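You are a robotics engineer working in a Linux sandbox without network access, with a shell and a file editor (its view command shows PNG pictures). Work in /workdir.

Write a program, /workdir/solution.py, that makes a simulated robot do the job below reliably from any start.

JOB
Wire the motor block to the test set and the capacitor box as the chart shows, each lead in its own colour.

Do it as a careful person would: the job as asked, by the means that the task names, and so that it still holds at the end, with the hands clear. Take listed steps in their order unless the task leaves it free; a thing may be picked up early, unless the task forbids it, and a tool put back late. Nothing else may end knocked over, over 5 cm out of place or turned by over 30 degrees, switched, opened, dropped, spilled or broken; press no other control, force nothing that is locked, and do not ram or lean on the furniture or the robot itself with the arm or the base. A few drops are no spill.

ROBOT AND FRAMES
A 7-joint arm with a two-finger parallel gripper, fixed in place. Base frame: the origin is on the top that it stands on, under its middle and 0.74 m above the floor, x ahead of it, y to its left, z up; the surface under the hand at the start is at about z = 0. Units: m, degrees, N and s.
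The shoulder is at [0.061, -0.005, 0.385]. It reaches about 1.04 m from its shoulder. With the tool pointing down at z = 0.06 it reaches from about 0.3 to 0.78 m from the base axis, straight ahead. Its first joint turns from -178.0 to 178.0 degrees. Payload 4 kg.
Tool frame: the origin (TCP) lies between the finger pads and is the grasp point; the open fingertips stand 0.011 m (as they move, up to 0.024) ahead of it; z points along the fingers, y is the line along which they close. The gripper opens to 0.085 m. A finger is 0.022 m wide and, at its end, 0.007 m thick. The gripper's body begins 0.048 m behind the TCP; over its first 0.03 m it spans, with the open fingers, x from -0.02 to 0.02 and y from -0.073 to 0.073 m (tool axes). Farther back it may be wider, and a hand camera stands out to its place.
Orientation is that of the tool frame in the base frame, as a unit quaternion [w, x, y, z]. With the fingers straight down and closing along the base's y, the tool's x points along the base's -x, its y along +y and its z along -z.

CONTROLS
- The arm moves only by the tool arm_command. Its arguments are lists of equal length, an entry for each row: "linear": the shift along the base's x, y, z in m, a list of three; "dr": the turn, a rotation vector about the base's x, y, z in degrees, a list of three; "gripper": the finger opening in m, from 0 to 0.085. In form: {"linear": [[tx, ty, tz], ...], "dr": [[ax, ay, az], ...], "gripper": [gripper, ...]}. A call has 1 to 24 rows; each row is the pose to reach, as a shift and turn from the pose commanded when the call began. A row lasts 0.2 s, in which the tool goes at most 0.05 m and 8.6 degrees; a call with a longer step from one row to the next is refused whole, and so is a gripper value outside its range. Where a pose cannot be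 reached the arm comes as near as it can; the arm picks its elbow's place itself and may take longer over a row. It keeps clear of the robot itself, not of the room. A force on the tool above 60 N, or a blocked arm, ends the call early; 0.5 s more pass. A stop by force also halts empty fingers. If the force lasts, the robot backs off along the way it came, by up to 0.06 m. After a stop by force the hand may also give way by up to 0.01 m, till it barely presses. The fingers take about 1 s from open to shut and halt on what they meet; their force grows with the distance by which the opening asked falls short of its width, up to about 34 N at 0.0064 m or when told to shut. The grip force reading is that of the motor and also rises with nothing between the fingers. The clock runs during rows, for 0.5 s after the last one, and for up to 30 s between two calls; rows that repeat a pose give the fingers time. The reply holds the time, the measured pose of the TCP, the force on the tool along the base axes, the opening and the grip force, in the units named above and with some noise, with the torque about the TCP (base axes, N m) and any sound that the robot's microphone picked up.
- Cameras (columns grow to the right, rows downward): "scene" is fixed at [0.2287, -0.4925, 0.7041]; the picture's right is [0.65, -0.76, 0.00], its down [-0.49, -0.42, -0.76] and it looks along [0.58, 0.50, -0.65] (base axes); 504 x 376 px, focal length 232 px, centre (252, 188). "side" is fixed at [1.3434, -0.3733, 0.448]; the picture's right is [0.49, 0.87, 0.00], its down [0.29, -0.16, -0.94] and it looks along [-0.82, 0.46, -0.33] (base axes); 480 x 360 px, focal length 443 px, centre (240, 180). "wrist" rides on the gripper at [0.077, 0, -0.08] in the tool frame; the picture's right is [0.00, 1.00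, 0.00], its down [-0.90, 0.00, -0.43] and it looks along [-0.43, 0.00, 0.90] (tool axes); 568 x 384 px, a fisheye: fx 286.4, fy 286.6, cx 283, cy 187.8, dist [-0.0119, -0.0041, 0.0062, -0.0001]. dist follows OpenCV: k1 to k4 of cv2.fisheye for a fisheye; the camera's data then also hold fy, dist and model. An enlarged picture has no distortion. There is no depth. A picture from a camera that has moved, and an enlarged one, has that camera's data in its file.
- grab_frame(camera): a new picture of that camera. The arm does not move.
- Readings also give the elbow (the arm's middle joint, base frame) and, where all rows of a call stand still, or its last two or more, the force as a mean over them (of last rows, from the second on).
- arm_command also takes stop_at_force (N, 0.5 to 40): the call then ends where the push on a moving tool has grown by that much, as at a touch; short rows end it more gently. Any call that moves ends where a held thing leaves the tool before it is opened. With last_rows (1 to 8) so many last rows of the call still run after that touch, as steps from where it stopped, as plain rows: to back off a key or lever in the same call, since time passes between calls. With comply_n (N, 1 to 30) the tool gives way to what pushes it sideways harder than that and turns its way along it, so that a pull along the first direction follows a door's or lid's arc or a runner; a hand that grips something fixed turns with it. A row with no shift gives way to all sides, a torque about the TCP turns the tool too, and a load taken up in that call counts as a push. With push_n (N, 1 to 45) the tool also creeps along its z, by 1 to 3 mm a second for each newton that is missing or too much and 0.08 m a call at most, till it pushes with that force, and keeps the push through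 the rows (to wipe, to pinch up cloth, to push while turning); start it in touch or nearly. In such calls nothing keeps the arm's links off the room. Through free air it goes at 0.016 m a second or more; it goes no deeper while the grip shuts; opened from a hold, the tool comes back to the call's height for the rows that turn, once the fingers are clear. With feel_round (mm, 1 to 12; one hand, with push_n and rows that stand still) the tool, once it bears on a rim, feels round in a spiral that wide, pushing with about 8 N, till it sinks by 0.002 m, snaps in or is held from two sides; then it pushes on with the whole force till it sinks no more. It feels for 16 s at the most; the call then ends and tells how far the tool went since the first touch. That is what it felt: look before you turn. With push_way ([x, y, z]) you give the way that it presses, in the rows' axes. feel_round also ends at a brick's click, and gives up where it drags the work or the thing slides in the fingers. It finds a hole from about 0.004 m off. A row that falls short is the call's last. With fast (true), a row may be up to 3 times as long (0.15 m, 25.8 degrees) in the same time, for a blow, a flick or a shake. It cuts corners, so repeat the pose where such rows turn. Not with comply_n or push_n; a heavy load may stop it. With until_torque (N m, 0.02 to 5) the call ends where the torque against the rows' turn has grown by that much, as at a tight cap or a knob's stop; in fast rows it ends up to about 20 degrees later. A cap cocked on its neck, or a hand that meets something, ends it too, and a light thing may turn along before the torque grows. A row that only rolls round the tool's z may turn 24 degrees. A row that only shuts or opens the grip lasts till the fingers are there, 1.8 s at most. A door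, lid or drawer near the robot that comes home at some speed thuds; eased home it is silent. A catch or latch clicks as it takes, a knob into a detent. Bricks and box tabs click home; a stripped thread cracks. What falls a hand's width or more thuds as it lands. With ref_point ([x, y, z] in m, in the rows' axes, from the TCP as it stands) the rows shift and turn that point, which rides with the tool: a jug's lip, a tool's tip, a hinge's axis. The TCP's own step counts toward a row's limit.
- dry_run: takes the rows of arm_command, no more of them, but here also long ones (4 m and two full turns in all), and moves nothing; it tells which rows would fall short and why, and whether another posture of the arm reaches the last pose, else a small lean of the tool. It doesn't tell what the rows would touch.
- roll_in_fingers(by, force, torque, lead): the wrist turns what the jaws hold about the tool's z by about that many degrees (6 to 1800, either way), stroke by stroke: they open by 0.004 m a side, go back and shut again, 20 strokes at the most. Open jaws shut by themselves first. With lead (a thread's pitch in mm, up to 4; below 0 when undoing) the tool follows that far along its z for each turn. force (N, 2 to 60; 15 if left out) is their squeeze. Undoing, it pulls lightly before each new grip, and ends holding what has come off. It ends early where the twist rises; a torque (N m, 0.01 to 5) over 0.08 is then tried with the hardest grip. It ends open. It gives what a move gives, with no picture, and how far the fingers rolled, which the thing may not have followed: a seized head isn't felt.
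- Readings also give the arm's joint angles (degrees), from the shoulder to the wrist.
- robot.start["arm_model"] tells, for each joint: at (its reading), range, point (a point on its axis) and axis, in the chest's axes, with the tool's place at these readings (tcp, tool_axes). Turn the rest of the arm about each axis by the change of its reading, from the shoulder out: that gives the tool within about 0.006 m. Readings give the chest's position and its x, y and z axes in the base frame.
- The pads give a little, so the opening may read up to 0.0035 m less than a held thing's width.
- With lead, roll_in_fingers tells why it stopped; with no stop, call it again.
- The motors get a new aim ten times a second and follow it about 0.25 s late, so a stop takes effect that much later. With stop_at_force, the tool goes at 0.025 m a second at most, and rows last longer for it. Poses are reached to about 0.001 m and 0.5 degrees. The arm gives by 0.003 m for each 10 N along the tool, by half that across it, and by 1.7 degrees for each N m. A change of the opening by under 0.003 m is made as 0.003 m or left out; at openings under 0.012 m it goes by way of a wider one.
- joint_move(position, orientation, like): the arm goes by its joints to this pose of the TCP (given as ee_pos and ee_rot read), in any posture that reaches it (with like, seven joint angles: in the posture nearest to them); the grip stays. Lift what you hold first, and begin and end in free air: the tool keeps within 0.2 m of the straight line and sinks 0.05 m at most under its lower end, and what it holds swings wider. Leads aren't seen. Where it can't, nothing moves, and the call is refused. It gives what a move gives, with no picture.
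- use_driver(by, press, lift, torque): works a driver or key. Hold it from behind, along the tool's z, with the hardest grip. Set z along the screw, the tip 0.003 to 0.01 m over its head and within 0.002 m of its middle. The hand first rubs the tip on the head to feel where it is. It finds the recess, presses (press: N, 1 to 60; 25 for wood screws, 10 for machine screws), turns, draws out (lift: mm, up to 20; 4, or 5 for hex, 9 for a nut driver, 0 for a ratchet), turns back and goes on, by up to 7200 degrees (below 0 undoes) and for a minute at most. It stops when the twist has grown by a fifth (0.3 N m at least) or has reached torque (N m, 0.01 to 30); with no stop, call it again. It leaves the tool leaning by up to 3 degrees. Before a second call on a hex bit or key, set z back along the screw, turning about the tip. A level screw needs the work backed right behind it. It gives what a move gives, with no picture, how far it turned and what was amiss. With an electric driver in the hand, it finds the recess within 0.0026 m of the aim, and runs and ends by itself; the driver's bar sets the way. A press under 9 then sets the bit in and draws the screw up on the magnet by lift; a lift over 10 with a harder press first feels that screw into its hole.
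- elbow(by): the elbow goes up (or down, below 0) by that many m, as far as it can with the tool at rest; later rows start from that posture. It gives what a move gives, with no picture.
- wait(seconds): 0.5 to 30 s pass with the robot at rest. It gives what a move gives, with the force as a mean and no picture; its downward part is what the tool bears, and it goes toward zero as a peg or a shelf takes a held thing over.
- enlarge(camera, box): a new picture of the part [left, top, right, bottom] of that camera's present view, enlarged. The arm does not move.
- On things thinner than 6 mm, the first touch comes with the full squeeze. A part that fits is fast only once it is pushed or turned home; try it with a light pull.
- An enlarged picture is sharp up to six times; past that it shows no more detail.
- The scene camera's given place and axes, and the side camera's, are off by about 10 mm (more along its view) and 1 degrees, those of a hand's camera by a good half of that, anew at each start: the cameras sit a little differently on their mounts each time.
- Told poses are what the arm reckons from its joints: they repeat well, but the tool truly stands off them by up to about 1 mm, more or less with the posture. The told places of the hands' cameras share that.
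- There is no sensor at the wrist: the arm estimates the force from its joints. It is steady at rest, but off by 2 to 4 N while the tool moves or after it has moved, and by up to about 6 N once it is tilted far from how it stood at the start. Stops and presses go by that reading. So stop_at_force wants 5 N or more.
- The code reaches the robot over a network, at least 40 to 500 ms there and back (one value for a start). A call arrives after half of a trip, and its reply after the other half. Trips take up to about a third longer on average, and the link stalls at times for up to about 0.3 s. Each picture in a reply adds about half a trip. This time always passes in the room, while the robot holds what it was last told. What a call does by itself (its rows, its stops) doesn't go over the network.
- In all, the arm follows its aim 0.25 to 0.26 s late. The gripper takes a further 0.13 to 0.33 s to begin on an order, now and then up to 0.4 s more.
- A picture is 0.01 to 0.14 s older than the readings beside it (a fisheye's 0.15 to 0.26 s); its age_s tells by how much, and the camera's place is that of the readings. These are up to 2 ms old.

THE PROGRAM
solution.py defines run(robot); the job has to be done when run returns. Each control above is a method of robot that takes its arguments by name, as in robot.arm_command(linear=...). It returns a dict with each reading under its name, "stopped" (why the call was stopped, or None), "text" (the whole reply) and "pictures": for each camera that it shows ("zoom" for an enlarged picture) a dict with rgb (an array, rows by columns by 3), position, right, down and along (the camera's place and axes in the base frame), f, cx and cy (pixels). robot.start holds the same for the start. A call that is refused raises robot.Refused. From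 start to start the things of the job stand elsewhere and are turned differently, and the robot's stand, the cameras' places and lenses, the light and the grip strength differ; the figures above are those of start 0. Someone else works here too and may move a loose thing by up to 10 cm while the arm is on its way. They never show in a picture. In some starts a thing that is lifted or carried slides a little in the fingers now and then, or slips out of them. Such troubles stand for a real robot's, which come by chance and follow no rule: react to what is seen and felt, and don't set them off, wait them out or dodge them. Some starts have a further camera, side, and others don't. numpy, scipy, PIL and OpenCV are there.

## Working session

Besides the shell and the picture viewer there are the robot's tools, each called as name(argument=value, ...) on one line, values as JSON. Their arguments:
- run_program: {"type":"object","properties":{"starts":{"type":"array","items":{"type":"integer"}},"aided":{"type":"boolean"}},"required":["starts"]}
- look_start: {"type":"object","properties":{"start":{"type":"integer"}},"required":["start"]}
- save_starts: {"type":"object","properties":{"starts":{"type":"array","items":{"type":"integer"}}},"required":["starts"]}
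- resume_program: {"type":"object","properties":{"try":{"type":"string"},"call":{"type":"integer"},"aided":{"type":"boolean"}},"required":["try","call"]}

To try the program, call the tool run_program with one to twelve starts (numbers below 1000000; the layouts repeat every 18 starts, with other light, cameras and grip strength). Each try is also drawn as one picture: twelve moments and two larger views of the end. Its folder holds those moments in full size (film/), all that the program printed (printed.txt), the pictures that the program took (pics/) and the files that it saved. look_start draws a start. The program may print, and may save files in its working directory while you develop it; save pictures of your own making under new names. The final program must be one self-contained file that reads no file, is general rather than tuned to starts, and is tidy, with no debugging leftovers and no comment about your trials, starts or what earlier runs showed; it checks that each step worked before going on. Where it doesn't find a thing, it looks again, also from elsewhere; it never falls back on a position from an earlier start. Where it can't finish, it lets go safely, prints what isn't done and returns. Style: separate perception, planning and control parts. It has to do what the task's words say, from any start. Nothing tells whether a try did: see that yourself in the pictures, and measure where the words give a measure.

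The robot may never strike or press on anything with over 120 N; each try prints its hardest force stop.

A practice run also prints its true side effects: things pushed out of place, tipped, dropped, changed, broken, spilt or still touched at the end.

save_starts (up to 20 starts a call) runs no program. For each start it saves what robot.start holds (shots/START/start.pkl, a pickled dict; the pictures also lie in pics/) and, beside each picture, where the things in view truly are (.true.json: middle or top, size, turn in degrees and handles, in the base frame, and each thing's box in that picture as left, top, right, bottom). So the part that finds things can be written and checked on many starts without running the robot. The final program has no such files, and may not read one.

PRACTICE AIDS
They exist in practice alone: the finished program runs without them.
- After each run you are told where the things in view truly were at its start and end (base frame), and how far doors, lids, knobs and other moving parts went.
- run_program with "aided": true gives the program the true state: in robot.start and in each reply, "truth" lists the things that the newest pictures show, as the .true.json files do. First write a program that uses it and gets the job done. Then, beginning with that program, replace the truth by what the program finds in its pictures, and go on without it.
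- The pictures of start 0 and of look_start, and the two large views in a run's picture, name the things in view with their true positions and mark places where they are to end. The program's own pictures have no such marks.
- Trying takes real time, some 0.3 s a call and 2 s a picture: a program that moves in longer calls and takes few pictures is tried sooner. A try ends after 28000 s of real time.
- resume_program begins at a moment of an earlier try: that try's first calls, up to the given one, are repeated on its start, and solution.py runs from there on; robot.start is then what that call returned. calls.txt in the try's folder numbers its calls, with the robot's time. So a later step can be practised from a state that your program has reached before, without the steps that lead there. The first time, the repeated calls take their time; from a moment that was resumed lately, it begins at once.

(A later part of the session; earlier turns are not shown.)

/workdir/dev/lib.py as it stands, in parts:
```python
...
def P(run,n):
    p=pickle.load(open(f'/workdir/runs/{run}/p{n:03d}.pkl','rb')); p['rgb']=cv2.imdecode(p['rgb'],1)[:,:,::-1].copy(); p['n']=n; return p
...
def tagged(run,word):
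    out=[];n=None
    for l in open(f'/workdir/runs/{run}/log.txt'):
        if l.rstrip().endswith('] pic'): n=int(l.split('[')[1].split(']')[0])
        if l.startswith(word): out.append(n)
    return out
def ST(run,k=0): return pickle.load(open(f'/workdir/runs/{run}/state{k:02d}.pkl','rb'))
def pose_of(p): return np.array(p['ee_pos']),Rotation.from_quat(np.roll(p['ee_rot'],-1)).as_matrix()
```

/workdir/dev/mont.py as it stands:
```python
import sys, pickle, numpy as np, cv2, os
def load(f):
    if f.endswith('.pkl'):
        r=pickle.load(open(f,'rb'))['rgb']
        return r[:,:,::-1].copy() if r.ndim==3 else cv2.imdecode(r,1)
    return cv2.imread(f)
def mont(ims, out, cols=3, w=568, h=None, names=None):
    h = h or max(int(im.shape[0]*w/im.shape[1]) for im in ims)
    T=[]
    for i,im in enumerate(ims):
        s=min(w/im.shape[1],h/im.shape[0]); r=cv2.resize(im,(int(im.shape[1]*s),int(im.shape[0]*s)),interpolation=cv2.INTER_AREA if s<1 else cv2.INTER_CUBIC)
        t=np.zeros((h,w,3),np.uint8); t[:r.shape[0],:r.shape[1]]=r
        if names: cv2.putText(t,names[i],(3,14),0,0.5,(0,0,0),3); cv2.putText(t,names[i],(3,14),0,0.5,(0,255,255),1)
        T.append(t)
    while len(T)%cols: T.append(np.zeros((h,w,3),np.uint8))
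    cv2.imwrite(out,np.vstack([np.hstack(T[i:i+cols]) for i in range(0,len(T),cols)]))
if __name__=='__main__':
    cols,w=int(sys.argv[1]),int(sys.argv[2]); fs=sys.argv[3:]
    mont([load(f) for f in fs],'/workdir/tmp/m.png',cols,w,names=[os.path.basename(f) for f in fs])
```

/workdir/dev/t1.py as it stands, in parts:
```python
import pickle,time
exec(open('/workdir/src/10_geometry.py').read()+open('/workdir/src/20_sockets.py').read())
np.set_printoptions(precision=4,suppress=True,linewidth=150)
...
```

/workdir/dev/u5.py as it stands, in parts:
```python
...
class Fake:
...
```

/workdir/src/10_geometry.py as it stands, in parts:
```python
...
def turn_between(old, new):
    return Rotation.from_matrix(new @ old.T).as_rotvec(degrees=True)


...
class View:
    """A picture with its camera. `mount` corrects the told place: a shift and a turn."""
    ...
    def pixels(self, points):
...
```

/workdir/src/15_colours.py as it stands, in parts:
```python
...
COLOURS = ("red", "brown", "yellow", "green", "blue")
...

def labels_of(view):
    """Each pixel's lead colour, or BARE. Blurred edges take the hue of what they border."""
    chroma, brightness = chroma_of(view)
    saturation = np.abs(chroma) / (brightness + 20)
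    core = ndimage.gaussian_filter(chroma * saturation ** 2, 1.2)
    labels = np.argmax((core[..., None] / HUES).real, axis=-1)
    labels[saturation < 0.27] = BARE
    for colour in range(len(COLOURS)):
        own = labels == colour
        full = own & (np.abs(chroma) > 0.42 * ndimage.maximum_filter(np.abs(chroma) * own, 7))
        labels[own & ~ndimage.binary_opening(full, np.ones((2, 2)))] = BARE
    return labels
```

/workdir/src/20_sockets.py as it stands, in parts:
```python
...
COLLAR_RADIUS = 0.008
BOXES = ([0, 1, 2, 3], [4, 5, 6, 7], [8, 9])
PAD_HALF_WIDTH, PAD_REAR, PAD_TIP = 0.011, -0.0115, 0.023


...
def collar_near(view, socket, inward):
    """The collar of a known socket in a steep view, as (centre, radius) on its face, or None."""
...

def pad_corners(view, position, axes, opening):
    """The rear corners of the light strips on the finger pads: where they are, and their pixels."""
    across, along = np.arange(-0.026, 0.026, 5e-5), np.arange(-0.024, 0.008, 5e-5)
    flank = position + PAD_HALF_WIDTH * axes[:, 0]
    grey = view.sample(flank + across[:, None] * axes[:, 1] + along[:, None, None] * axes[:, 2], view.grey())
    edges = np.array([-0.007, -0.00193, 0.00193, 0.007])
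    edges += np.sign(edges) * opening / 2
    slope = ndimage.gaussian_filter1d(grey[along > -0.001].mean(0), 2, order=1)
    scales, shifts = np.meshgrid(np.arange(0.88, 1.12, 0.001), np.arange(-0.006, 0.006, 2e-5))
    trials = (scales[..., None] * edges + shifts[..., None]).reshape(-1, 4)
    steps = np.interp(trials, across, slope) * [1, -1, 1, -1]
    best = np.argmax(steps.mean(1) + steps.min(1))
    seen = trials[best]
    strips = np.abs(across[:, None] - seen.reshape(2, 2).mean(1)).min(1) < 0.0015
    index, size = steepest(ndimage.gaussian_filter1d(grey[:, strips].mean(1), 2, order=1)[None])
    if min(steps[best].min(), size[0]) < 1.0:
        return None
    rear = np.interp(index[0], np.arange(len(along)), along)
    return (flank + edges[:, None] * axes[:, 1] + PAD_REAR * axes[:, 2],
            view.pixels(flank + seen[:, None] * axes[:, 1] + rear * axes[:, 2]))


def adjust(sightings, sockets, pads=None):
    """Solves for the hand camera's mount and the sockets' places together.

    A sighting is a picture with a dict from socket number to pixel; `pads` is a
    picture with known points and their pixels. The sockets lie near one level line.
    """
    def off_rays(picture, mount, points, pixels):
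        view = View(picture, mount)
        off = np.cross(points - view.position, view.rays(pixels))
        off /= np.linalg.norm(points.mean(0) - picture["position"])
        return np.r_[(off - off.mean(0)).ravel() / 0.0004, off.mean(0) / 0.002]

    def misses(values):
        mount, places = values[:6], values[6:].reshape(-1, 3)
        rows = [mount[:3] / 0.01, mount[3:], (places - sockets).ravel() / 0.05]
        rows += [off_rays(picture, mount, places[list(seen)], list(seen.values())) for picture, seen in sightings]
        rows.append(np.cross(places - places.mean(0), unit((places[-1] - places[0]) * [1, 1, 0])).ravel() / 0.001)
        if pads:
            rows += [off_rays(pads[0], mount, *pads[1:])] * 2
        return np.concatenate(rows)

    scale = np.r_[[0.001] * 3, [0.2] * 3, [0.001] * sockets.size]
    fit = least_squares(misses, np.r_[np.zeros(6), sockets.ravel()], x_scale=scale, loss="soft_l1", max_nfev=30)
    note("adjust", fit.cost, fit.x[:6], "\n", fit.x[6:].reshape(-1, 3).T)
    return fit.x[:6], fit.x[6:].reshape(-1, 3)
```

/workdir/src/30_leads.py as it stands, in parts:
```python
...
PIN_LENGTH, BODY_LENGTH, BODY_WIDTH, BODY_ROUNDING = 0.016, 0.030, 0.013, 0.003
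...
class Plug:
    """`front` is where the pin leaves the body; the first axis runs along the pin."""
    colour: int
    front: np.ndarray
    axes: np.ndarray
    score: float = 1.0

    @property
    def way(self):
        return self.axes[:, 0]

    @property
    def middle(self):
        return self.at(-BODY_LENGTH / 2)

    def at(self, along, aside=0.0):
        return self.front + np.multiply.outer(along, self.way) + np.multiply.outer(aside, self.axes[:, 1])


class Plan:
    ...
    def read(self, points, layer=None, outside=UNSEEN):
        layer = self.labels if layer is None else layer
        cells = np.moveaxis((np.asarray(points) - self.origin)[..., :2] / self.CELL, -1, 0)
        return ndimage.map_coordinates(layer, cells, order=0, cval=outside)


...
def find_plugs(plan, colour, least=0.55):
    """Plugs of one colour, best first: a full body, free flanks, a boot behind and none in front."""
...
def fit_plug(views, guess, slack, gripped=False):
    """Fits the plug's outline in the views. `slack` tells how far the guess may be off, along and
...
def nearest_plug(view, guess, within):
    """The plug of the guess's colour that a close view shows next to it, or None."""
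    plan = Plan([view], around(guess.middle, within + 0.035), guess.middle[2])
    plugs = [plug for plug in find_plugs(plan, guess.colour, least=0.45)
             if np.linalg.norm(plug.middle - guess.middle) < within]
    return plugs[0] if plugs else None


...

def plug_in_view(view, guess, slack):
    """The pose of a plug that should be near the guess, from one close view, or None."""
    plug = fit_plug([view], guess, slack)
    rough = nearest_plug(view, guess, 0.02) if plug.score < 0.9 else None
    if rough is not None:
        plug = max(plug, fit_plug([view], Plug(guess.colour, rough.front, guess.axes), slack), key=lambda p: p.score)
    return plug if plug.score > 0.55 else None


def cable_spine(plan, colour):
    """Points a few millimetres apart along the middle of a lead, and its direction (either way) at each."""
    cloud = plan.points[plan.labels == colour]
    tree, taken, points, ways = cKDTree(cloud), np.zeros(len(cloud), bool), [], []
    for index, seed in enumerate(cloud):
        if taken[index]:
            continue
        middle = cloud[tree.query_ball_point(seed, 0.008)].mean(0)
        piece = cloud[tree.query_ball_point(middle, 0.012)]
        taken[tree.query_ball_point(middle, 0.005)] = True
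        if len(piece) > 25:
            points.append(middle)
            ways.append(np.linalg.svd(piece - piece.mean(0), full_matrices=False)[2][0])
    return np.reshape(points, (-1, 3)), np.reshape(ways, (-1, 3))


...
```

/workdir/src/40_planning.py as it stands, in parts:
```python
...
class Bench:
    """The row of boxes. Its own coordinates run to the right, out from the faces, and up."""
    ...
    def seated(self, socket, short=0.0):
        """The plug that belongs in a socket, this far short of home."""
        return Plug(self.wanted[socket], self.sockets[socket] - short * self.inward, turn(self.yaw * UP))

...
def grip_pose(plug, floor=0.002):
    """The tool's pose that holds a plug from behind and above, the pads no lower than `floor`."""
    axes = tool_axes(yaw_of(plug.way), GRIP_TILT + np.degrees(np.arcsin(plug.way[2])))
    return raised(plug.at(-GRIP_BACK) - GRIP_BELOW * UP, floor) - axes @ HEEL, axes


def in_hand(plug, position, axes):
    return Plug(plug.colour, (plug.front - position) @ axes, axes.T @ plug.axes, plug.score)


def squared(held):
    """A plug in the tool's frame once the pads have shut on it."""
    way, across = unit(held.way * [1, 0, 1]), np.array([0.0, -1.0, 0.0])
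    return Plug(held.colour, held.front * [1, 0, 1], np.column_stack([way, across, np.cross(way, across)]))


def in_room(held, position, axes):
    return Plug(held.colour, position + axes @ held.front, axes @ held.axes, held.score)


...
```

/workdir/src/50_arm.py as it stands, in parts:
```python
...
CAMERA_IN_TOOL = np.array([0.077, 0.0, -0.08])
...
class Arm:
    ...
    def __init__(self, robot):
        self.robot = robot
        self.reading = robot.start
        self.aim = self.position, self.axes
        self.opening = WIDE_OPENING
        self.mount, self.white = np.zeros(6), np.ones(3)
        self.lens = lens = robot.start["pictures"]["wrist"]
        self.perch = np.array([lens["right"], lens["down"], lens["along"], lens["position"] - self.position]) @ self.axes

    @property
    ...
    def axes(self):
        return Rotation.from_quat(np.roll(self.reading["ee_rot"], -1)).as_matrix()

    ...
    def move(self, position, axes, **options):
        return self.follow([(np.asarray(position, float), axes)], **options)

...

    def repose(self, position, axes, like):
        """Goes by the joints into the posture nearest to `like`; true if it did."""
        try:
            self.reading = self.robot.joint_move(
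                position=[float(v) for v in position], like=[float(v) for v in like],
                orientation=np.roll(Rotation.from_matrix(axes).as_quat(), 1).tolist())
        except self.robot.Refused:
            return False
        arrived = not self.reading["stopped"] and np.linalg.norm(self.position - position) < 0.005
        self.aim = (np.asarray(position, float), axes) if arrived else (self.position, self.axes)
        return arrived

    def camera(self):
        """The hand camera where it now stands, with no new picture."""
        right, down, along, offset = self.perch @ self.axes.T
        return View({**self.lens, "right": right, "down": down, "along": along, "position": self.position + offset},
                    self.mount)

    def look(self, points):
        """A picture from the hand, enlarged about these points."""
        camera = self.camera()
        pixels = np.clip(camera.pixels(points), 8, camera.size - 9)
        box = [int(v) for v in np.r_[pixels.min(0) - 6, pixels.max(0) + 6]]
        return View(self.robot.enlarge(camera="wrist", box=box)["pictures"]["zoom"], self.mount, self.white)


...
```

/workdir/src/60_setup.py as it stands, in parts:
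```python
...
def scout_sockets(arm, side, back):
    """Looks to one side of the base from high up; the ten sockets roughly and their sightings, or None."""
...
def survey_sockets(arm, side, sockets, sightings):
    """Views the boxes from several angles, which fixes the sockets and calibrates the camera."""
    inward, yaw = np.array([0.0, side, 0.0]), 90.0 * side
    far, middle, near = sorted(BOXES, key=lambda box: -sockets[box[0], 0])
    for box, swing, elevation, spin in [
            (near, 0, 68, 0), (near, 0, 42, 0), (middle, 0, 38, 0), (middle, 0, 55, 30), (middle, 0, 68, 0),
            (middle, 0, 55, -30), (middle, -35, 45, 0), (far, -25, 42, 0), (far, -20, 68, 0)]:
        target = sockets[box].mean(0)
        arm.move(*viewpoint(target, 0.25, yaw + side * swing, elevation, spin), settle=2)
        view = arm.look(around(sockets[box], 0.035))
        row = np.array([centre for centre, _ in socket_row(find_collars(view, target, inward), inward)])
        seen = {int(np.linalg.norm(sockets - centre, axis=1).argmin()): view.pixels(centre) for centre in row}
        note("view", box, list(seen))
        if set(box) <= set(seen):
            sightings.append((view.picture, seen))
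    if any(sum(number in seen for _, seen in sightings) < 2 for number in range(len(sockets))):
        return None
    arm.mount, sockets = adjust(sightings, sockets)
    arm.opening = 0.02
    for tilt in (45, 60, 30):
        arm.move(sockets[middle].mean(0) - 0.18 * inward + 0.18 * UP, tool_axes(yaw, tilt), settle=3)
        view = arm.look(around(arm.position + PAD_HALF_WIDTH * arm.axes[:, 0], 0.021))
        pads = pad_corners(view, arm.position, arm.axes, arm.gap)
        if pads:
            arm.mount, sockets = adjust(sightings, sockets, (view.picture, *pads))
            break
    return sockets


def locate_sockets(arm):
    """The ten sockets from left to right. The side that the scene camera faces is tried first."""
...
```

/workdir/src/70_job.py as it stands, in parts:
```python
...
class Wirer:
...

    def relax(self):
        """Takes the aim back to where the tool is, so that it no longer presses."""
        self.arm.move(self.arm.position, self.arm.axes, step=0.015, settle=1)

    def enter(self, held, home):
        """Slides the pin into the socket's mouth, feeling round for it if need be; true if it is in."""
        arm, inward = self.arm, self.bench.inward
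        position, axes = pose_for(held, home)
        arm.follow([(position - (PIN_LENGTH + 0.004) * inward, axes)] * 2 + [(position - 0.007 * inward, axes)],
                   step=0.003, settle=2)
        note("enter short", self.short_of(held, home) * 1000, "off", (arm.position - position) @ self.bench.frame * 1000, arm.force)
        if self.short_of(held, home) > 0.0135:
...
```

```bash
cd /workdir && cat > dev/u6.py <<'E'
exec(open('/workdir/dev/u5.py').read().split('for run,side in')[0])
runs=['009_start10','009_start11','009_start4']+[os.path.basename(d) for d in sorted(glob.glob('runs/008_*')) if d.split('start')[1] not in ('10','11','4')]
_n=note; _adj=adjust; keep={}
for run in runs:
    side=1 if int(run.split('start')[1]) in (0,4,5,6,8,10,12,14,15) else -1
    note=lambda *x: None
    def adjust(*a): keep[run]=a; return _adj(*a)
    a=Fake(run,1); a.position=np.zeros(3); survey_sockets(a,side,*scout_sockets(a,side,0.2))
    s,S,pads=keep[run]; note=_n; print(run)
    _adj(s,S)
    for d in (0.002,0.003):
        m,S2=_adj(s,S,(pads[0],pads[1]-d*a.axes[:,2],pads[2]))
    strip=lambda p:{**p,'rgb':np.zeros((*p['rgb'].shape[:2],0))}
    keep[run]=([(strip(p),x) for p,x in s],S,(strip(pads[0]),*pads[1:]),a.axes,m,S2)
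pickle.dump(keep,open('tmp/adj.pkl','wb'))
E
time python3 dev/u6.py
```

```text
009_start10
   cost 3.2 [-0.03 -3.61 -0.7 ] [-0.14  0.2   0.58] x0 173.5 y [149.49 149.84 150.1 ] z [45.2  45.21 45.32]
   cost 13.7 [ 0.08 -4.37 -3.52] [-0.26  0.16  0.59] x0 172.2 y [149.09 149.44 149.58] z [46.27 46.18 46.33]
   cost 21.2 [ 0.1  -3.97 -4.41] [-0.26  0.15  0.59] x0 171.7 y [148.58 148.99 149.08] z [46.28 46.15 46.36]
009_start11
   cost 2.5 [-1.87 -5.74  5.66] [0.46 0.29 0.01] x0 777.2 y [-99.73 -99.75 -99.48] z [44.64 44.37 44.51]
   cost 10.7 [-1.98 -7.08  3.28] [0.34 0.31 0.01] x0 778.0 y [-99.67 -99.79 -99.34] z [45.94 45.59 45.97]
   cost 15.6 [-1.97 -6.65  2.39] [0.34 0.31 0.01] x0 778.4 y [-99.21 -99.38 -98.77] z [46.02 45.58 46.13]
009_start4
   cost 3.1 [ 4.97 -1.22  2.76] [ 0.97 -0.46  0.08] x0 172.7 y [150.43 150.07 149.41] z [45.65 45.34 45.42]
   cost 12.0 [ 5.15 -1.84  0.11] [ 0.87 -0.51  0.08] x0 171.5 y [150.08 149.67 148.93] z [46.65 46.32 46.42]
   cost 19.0 [ 5.16 -1.42 -0.78] [ 0.87 -0.51  0.08] x0 170.9 y [149.6  149.23 148.45] z [46.66 46.31 46.47]
008_start1
   cost 10.9 [ 8.73 -1.63 -0.43] [-0.23 -0.76 -0.01] x0 776.6 y [-49.4  -49.78 -49.94] z [44.65 44.64 44.68]
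   cost 21.5 [ 8.49 -2.76 -3.36] [-0.35 -0.72 -0.01] x0 777.4 y [-48.91 -49.32 -49.31] z [46.26 46.21 46.57]
   cost 28.3 [ 8.51 -2.32 -4.26] [-0.34 -0.72 -0.01] x0 777.9 y [-48.45 -48.9  -48.75] z [46.33 46.18 46.71]
008_start12
   cost 3.8 [  0.73   3.19 -13.74] [ 0.39 -0.22  0.31] x0 172.7 y [149.9  149.77 149.79] z [45.09 45.25 45.28]
   cost 12.1 [  0.86   2.81 -16.26] [ 0.3  -0.26  0.31] x0 171.5 y [149.41 149.3  149.23] z [45.9  46.01 46.09]
   cost 19.6 [  0.87   3.22 -17.15] [ 0.3  -0.27  0.31] x0 171.0 y [148.92 148.87 148.74] z [45.92 45.98 46.13]
008_start14
   cost 5.7 [-3.39  4.59 -9.  ] [-0.17 -0.39 -0.26] x0 174.0 y [150.36 150.27 149.63] z [45.41 45.53 45.92]
   cost 26.9 [ -4.59   3.53 -12.8 ] [-0.3  -0.3  -0.27] x0 171.6 y [149.91 149.92 149.42] z [46.8  46.94 47.41]
   cost 34.6 [ -4.58   3.94 -13.7 ] [-0.3  -0.3  -0.27] x0 170.9 y [149.49 149.54 149.  ] z [46.7  46.82 47.35]
008_start15
   cost 4.4 [ 1.63 -1.4  -1.22] [-0.01 -0.19  0.56] x0 173.5 y [150.27 149.96 149.72] z [44.86 45.06 45.14]
   cost 9.5 [ 0.63 -1.59 -2.48] [-0.04 -0.09  0.55] x0 172.6 y [149.97 149.74 149.58] z [45.3  45.58 45.78]
   cost 14.5 [ 0.63 -1.18 -3.36] [-0.04 -0.09  0.54] x0 172.2 y [149.42 149.23 149.01] z [45.39 45.66 45.95]
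008_start16
   cost 2.2 [-4.47  6.76 -4.22] [ 0.5  -0.09  0.08] x0 777.6 y [-100.25 -100.16  -99.98] z [44.85 44.65 44.6 ]
   cost 14.2 [-4.88  6.42 -7.13] [ 0.41 -0.04  0.08] x0 778.9 y [-99.48 -99.56 -99.01] z [45.8  45.44 45.87]
   cost 22.4 [-4.87  6.84 -8.03] [ 0.41 -0.04  0.08] x0 779.5 y [-99.05 -99.14 -98.48] z [45.78 45.39 45.95]
008_start2
   cost 6.8 [  5.69   7.17 -10.94] [ 0.4   0.48 -0.09] x0 777.7 y [-0.32 -0.06  0.1 ] z [45.08 44.71 44.3 ]
   cost 30.9 [  5.13   5.73 -15.35] [ 0.25  0.57 -0.1 ] x0 779.1 y [0.53 0.42 1.01] z [47.43 46.53 46.92]
   cost 39.4 [  5.14   6.19 -16.26] [ 0.27  0.57 -0.1 ] x0 779.7 y [0.89 0.73 1.45] z [47.42 46.41 47.  ]
008_start5
   cost 4.5 [ 2.01  7.17 -2.11] [ 0.32 -0.01 -0.13] x0 173.7 y [149.64 149.94 150.19] z [44.54 44.39 44.41]
   cost 11.9 [ 1.94  6.6  -4.59] [ 0.22 -0.02 -0.13] x0 172.5 y [149.21 149.56 149.73] z [45.37 45.16 45.26]
   cost 18.2 [ 1.95  7.01 -5.48] [ 0.21 -0.03 -0.14] x0 172.0 y [148.69 149.12 149.25] z [45.37 45.13 45.28]
008_start6
   cost 4.2 [ 3.52 -9.77  1.59] [-0.18  0.8  -0.4 ] x0 173.3 y [149.43 149.46 149.61] z [44.91 44.6  44.47]
   cost 10.4 [  3.52 -10.52  -0.71] [-0.28  0.78 -0.4 ] x0 172.3 y [149.17 149.26 149.33] z [45.77 45.38 45.31]
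   cost 16.2 [  3.53 -10.1   -1.59] [-0.28  0.78 -0.4 ] x0 171.8 y [148.65 148.84 148.84] z [45.78 45.33 45.36]
008_start9
   cost 11.3 [ 2.45 -0.13 -5.14] [ 0.1  -0.15 -0.22] x0 777.5 y [-100.07 -100.25 -100.15] z [43.23 43.68 44.09]
   cost 27.8 [ 3.04 -1.38 -8.86] [-0.02 -0.2  -0.19] x0 778.6 y [ -99.73 -100.03  -99.56] z [45.24 45.29 45.98]
   cost 35.2 [ 3.06 -0.96 -9.76] [-0.02 -0.21 -0.19] x0 779.1 y [-99.32 -99.64 -99.04] z [45.24 45.2  46.02]
real	0m46.102s
user	1m3.358s
sys	0m0.772s
```

```bash
cd /workdir && cat > dev/u7.py <<'E'
exec(open('/workdir/dev/lib.py').read())
np.set_printoptions(precision=2)
K=pickle.load(open('tmp/adj.pkl','rb')); note=lambda *a:None
for run in ('009_start10','009_start11','009_start4'):
    st=ST(run); mount,S=adjust(*K[run][:2]); b=Bench(S); print('socket z',S[:,2].mean()*1000)
    for n in tagged(run,'held d'):
        p=P(run,n); pos,ax=pose_of(p); p['position']=pos+ax@CAMERA_IN_TOOL; v=View(p,mount,st['white'])
        L=labels_of(v); c=np.bincount(L[250:350,270:290].ravel()+1).argmax()-1
        q=Plug(c,np.array([0,0,0.0065]),np.eye(3)); held=squared(in_hand(q,*grip_pose(q)))
        g=in_room(held,pos,ax)
        f=fit_plug([v],g,np.array([0.005,0.001,0.004,0.01,10,2.0]),True)
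        out=[(f.middle-g.middle)@g.axes*1000,(turn_between(g.axes,f.axes)@g.axes)[1:],round(f.score,2)]
        if pos[2]<0.035: out+=['plug z %.1f'%(f.middle[2]*1000)]
        else:
            s=S[np.linalg.norm(S-f.front,axis=1).argmin()]; col=collar_near(v,s,b.inward)
            if col: out+=['by size',(v.position+(col[0]-v.position)*COLLAR_RADIUS/col[1]-s)@b.frame*1000,'on face',(col[0]-s)@b.frame*1000]
        print(run[4:],n,COLOURS[c][:2],*out)
E
python3 dev/u7.py
```

```text
socket z 45.220972187351066
start10 48 gr [-1.94  0.43 -2.46] [-1.48  0.7 ] 1.0 plug z 5.7
start10 50 gr [-1.91  0.22 -2.63] [-2.56  0.83] 1.0 by size [-0.38  0.4   1.89] on face [-0.37  0.    0.84]
start10 80 gr [-0.66  0.08 -4.01] [ 6.25 -0.69] 1.0 plug z 5.8
start10 82 gr [-0.9  -0.11 -3.99] [-2.11 -0.94] 1.0 by size [0.07 0.56 1.58] on face [0.06 0.   0.11]
start10 137 ye [-1.18  0.07 -1.06] [ 2.61 -0.36] 1.0 plug z 7.0
start10 139 ye [-0.98  0.21 -1.76] [-1.69 -0.69] 1.0 by size [-0.72  0.79  1.85] on face [-0.73 -0.   -0.24]
start10 175 ye [-1.26  0.28 -3.97] [2.45 0.08] 1.0 plug z 6.6
start10 177 ye [-1.04  0.09 -4.66] [-0.1   0.35] 1.0 by size [-0.04  0.96  2.63] on face [-0.04 -0.    0.07]
socket z 44.48454193866362
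start11 183 gr [ 0.18 -0.05 -1.34] [-0.15 -0.32] 1.0 plug z 5.2
start11 186 gr [ 0.27 -0.04 -1.58] [-1.53  0.24] 1.0 by size [0.11 1.09 1.63] on face [ 0.12  0.   -1.49]
start11 192 gr [ 0.48 -0.1  -2.02] [-0.87 -0.01] 1.0 by size [0.43 0.11 0.09] on face [0.42 0.   0.02]
start11 321 ye [ 1.8   0.02 -1.56] [0.14 0.19] 1.0 plug z 4.9
start11 323 ye [ 1.88  0.27 -1.45] [-0.74  0.53] 1.0 by size [-0.09  1.26  1.87] on face [-0.11 -0.   -1.53]
socket z 45.47082169495577
start4 125 ye [-2.24 -0.34 -0.98] [0.86 0.06] 1.0 plug z 5.3
start4 127 ye [-2.25  0.03 -1.26] [-0.68 -0.3 ] 1.0 by size [0.15 0.51 1.1 ] on face [ 0.09  0.   -0.2 ]
start4 165 gr [-1.91 -0.2  -3.82] [2.71 0.63] 0.74 plug z 5.1
start4 167 gr [-1.68 -0.09 -4.04] [-5.13 -0.26] 1.0 by size [-0.35  0.53  1.08] on face [-0.41  0.   -0.28]
start4 204 ye [ 0.26  0.12 -1.15] [-1.15  0.47] 1.0 plug z 6.1
start4 206 ye [-0.04 -0.02 -1.4 ] [-1.15  0.5 ] 1.0 by size [-0.12  0.93  1.96] on face [-0.23  0.   -0.43]
start4 286 gr [ 1.08 -0.1  -3.79] [-1.07  0.17] 1.0 plug z 6.3
start4 289 gr [ 0.65 -0.18 -4.02] [-1.25  0.51] 1.0 by size [-0.23  1.05  1.56] on face [-0.35  0.   -1.01]
start4 351 br [-1.56 -0.12 -0.94] [-1.34  0.1 ] 1.0 plug z 5.2
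start4 353 br [-1.4   0.07 -1.44] [-1.01 -0.14] 1.0 by size [-0.52  0.41  1.1 ] on face [-0.56  0.    0.06]
```

```bash
cd /workdir && cp -r src src_v1
python3 - <<'E'
import re
# ---- sockets: drop the pads
s=open('src/20_sockets.py').read()
s=s.replace("PAD_HALF_WIDTH, PAD_REAR, PAD_TIP = 0.011, -0.0115, 0.023\n","")
a=s.index('def pad_corners'); b=s.index('def adjust')
s=s[:a]+s[b:]
s=s.replace('def adjust(sightings, sockets, pads=None):','def adjust(sightings, sockets):')
s=s.replace('''    A sighting is a picture with a dict from socket number to pixel; `pads` is a
    picture with known points and their pixels. The sockets lie near one level line.
''','''    A sighting is a picture with a dict from socket number to pixel. The sockets lie near one level line.
''')
s=s.replace('''        if pads:
            rows += [off_rays(pads[0], mount, *pads[1:])] * 2
''','')
open('src/20_sockets.py','w').write(s)
s=open('src/60_setup.py').read()
a=s.index('    arm.opening = 0.02'); b=s.index('    return sockets\n\n\ndef locate')
s=s[:a]+s[b:]
open('src/60_setup.py','w').write(s)
s=open('src/15_colours.py').read()
s=s.replace('def labels_of(view):','@lru_cache(maxsize=4)\ndef labels_of(view):')
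open('src/15_colours.py','w').write(s)

s=open('src/30_leads.py').read()
s=s.replace('''    def at(self, along, aside=0.0):
        return self.front + np.multiply.outer(along, self.way) + np.multiply.outer(aside, self.axes[:, 1])
''','''    @property
    def pitch(self):
        return float(np.degrees(np.arcsin(self.way[2])))

    def at(self, along):
        return self.front + np.multiply.outer(along, self.way)
''')
a=s.index('def plug_in_view'); b=s.index('def cable_spine')
s=s[:a]+'''def plug_in_fingers(view, guess):
    """The pose of a gripped plug, or None. It keeps the guess's pitch unless it has clearly turned."""
    rough = nearest_plug(view, guess, 0.015)
    guesses = [guess] + ([Plug(guess.colour, rough.front, guess.axes)] if rough else [])
    kept = max((fit_plug([view], plug, np.array([0.005, 0.001, 0.005, 0.01, 0.01, 2]), True) for plug in guesses),
               key=lambda plug: plug.score)
    turned = fit_plug([view], kept, np.array([0.005, 0.001, 0.005, 0.01, 10, 2]), True)
    for plug in (kept, turned): note("  fit", (plug.middle - guess.middle) @ guess.axes * 1000, "pitch", plug.pitch - guess.pitch, plug.score)
    plug = turned if abs(turned.pitch - kept.pitch) > 6 else kept
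    return plug if plug.score > 0.65 else None


def plug_in_socket(plan, view, seated):
    """The plug that stands in a socket, home or not, or None. `seated` is its pose when home."""
    for plug in find_plugs(plan, seated.colour, least=0.4):
        short, aside, _ = (seated.front - plug.front) @ seated.axes
        if plug.way @ seated.way > 0.9 and abs(short) < PIN_LENGTH and abs(aside) < 0.006:
            return fit_plug([view], plug, np.array([0.005, 0.003, 1e-5, 20, 0.01, 5]))
    return None


'''+s[b:]
open('src/30_leads.py','w').write(s)

s=open('src/50_arm.py').read()
s=s.replace('''        self.lens = lens = robot.start["pictures"]["wrist"]
        self.perch = np.array([lens["right"], lens["down"], lens["along"], lens["position"] - self.position]) @ self.axes
''','''        self.lens = robot.start["pictures"]["wrist"]
        self.perch = np.array([self.lens[axis] for axis in ("right", "down", "along")]) @ self.axes
''')
s=s.replace('''        right, down, along, offset = self.perch @ self.axes.T
        return View({**self.lens, "right": right, "down": down, "along": along, "position": self.position + offset},
                    self.mount)
''','''        right, down, along = self.perch @ self.axes.T
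        return self._view({**self.lens, "right": right, "down": down, "along": along})
''')
s=s.replace('''        return View(self.robot.enlarge(camera="wrist", box=box)["pictures"]["zoom"], self.mount, self.white)''','''        return self._view(self.robot.enlarge(camera="wrist", box=box)["pictures"]["zoom"])''')
s=s.replace('''    def camera(self):''','''    def _view(self, picture):
        """The camera's place is reckoned from the tool's, so that hand and eye agree."""
        return View({**picture, "position": self.position + self.axes @ CAMERA_IN_TOOL}, self.mount, self.white)

    def camera(self):''')
s=s.replace('''    @property
    def joints(self):''','''    @property
    def pose(self):
        return self.position, self.axes

    @property
    def joints(self):''')
s=s.replace('self.aim = self.position, self.axes','self.aim = self.pose').replace('else (self.position, self.axes)','else self.pose')
s=s.replace('''    def repose(self''','''    def relax(self):
        """Takes the aim back to where the tool is, so that it no longer presses."""
        self.move(*self.pose, step=0.015, settle=1)

    def resync(self):
        """At rest in free air the tool is at its aim; this corrects the record of it after stops."""
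        if np.linalg.norm(self.position - self.aim[0]) > 0.001 or np.linalg.norm(turn_between(self.axes, self.aim[1])) > 0.6:
            note("resync", (self.position - self.aim[0]) * 1000, turn_between(self.axes, self.aim[1]))
            self.aim = self.pose

    def repose(self''')
open('src/50_arm.py','w').write(s)
E
python3 - <<'E'
import pickle,numpy as np
for s in range(18):
    d=pickle.load(open(f'/workdir/shots/{s}/start.pkl','rb')); m=d['arm_model']; p=np.array(m['point'])
    print(s,d['chest position'],p[1],np.linalg.norm(p[3]-p[1]).round(3),np.linalg.norm(p[5]-p[3]).round(3),np.linalg.norm(p[5]-m['tcp']).round(3),end=' | ' if s%2==0 else '\n')
E
python3 dev/mont.py 6 320 $(for s in $(seq 0 17); do ls shots/$s/pics/*scene.png; done)
```

```text
0 [-0.0002, -0.0002, 0.3847] [ 0.0615 -0.0052  0.    ] 0.421 0.314 0.31 | 1 [-0.0, -0.0001, 0.3848] [ 0.06   -0.0054  0.    ] 0.421 0.314 0.31
2 [0.0002, 0.0001, 0.3849] [ 0.0578 -0.0049  0.    ] 0.421 0.314 0.31 | 3 [0.0, -0.0001, 0.385] [ 0.0593 -0.0053  0.    ] 0.421 0.314 0.31
4 [0.0001, 0.0001, 0.3848] [ 0.0636 -0.004   0.    ] 0.421 0.314 0.31 | 5 [0.0001, -0.0001, 0.3848] [ 0.064  -0.0036  0.    ] 0.421 0.314 0.31
6 [-0.0001, 0.0001, 0.3849] [ 0.0602 -0.0054  0.    ] 0.421 0.314 0.31 | 7 [-0.0, -0.0001, 0.3849] [ 0.0563 -0.0039  0.    ] 0.421 0.315 0.31
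8 [-0.0001, -0.0001, 0.3851] [ 0.0587 -0.0052  0.    ] 0.421 0.314 0.31 | 9 [0.0002, -0.0, 0.3848] [ 0.0625 -0.0048  0.    ] 0.421 0.314 0.31
10 [0.0001, -0.0, 0.3847] [ 0.0573 -0.0047  0.    ] 0.421 0.314 0.31 | 11 [0.0, -0.0, 0.3848] [ 0.061  -0.0053  0.    ] 0.421 0.314 0.31
12 [0.0001, 0.0001, 0.3849] [ 0.0599 -0.0054  0.    ] 0.421 0.314 0.31 | 13 [0.0, 0.0, 0.3845] [ 0.06   -0.0054  0.    ] 0.421 0.314 0.31
14 [0.0001, 0.0, 0.3847] [ 0.058 -0.005  0.   ] 0.421 0.314 0.31 | 15 [0.0, -0.0001, 0.3848] [ 0.0609 -0.0053  0.    ] 0.421 0.314 0.31
16 [0.0, -0.0001, 0.3848] [ 0.0592 -0.0053  0.    ] 0.421 0.314 0.31 | 17 [-0.0001, -0.0001, 0.3848] [ 0.0612 -0.0052  0.    ] 0.421 0.314 0.31
```

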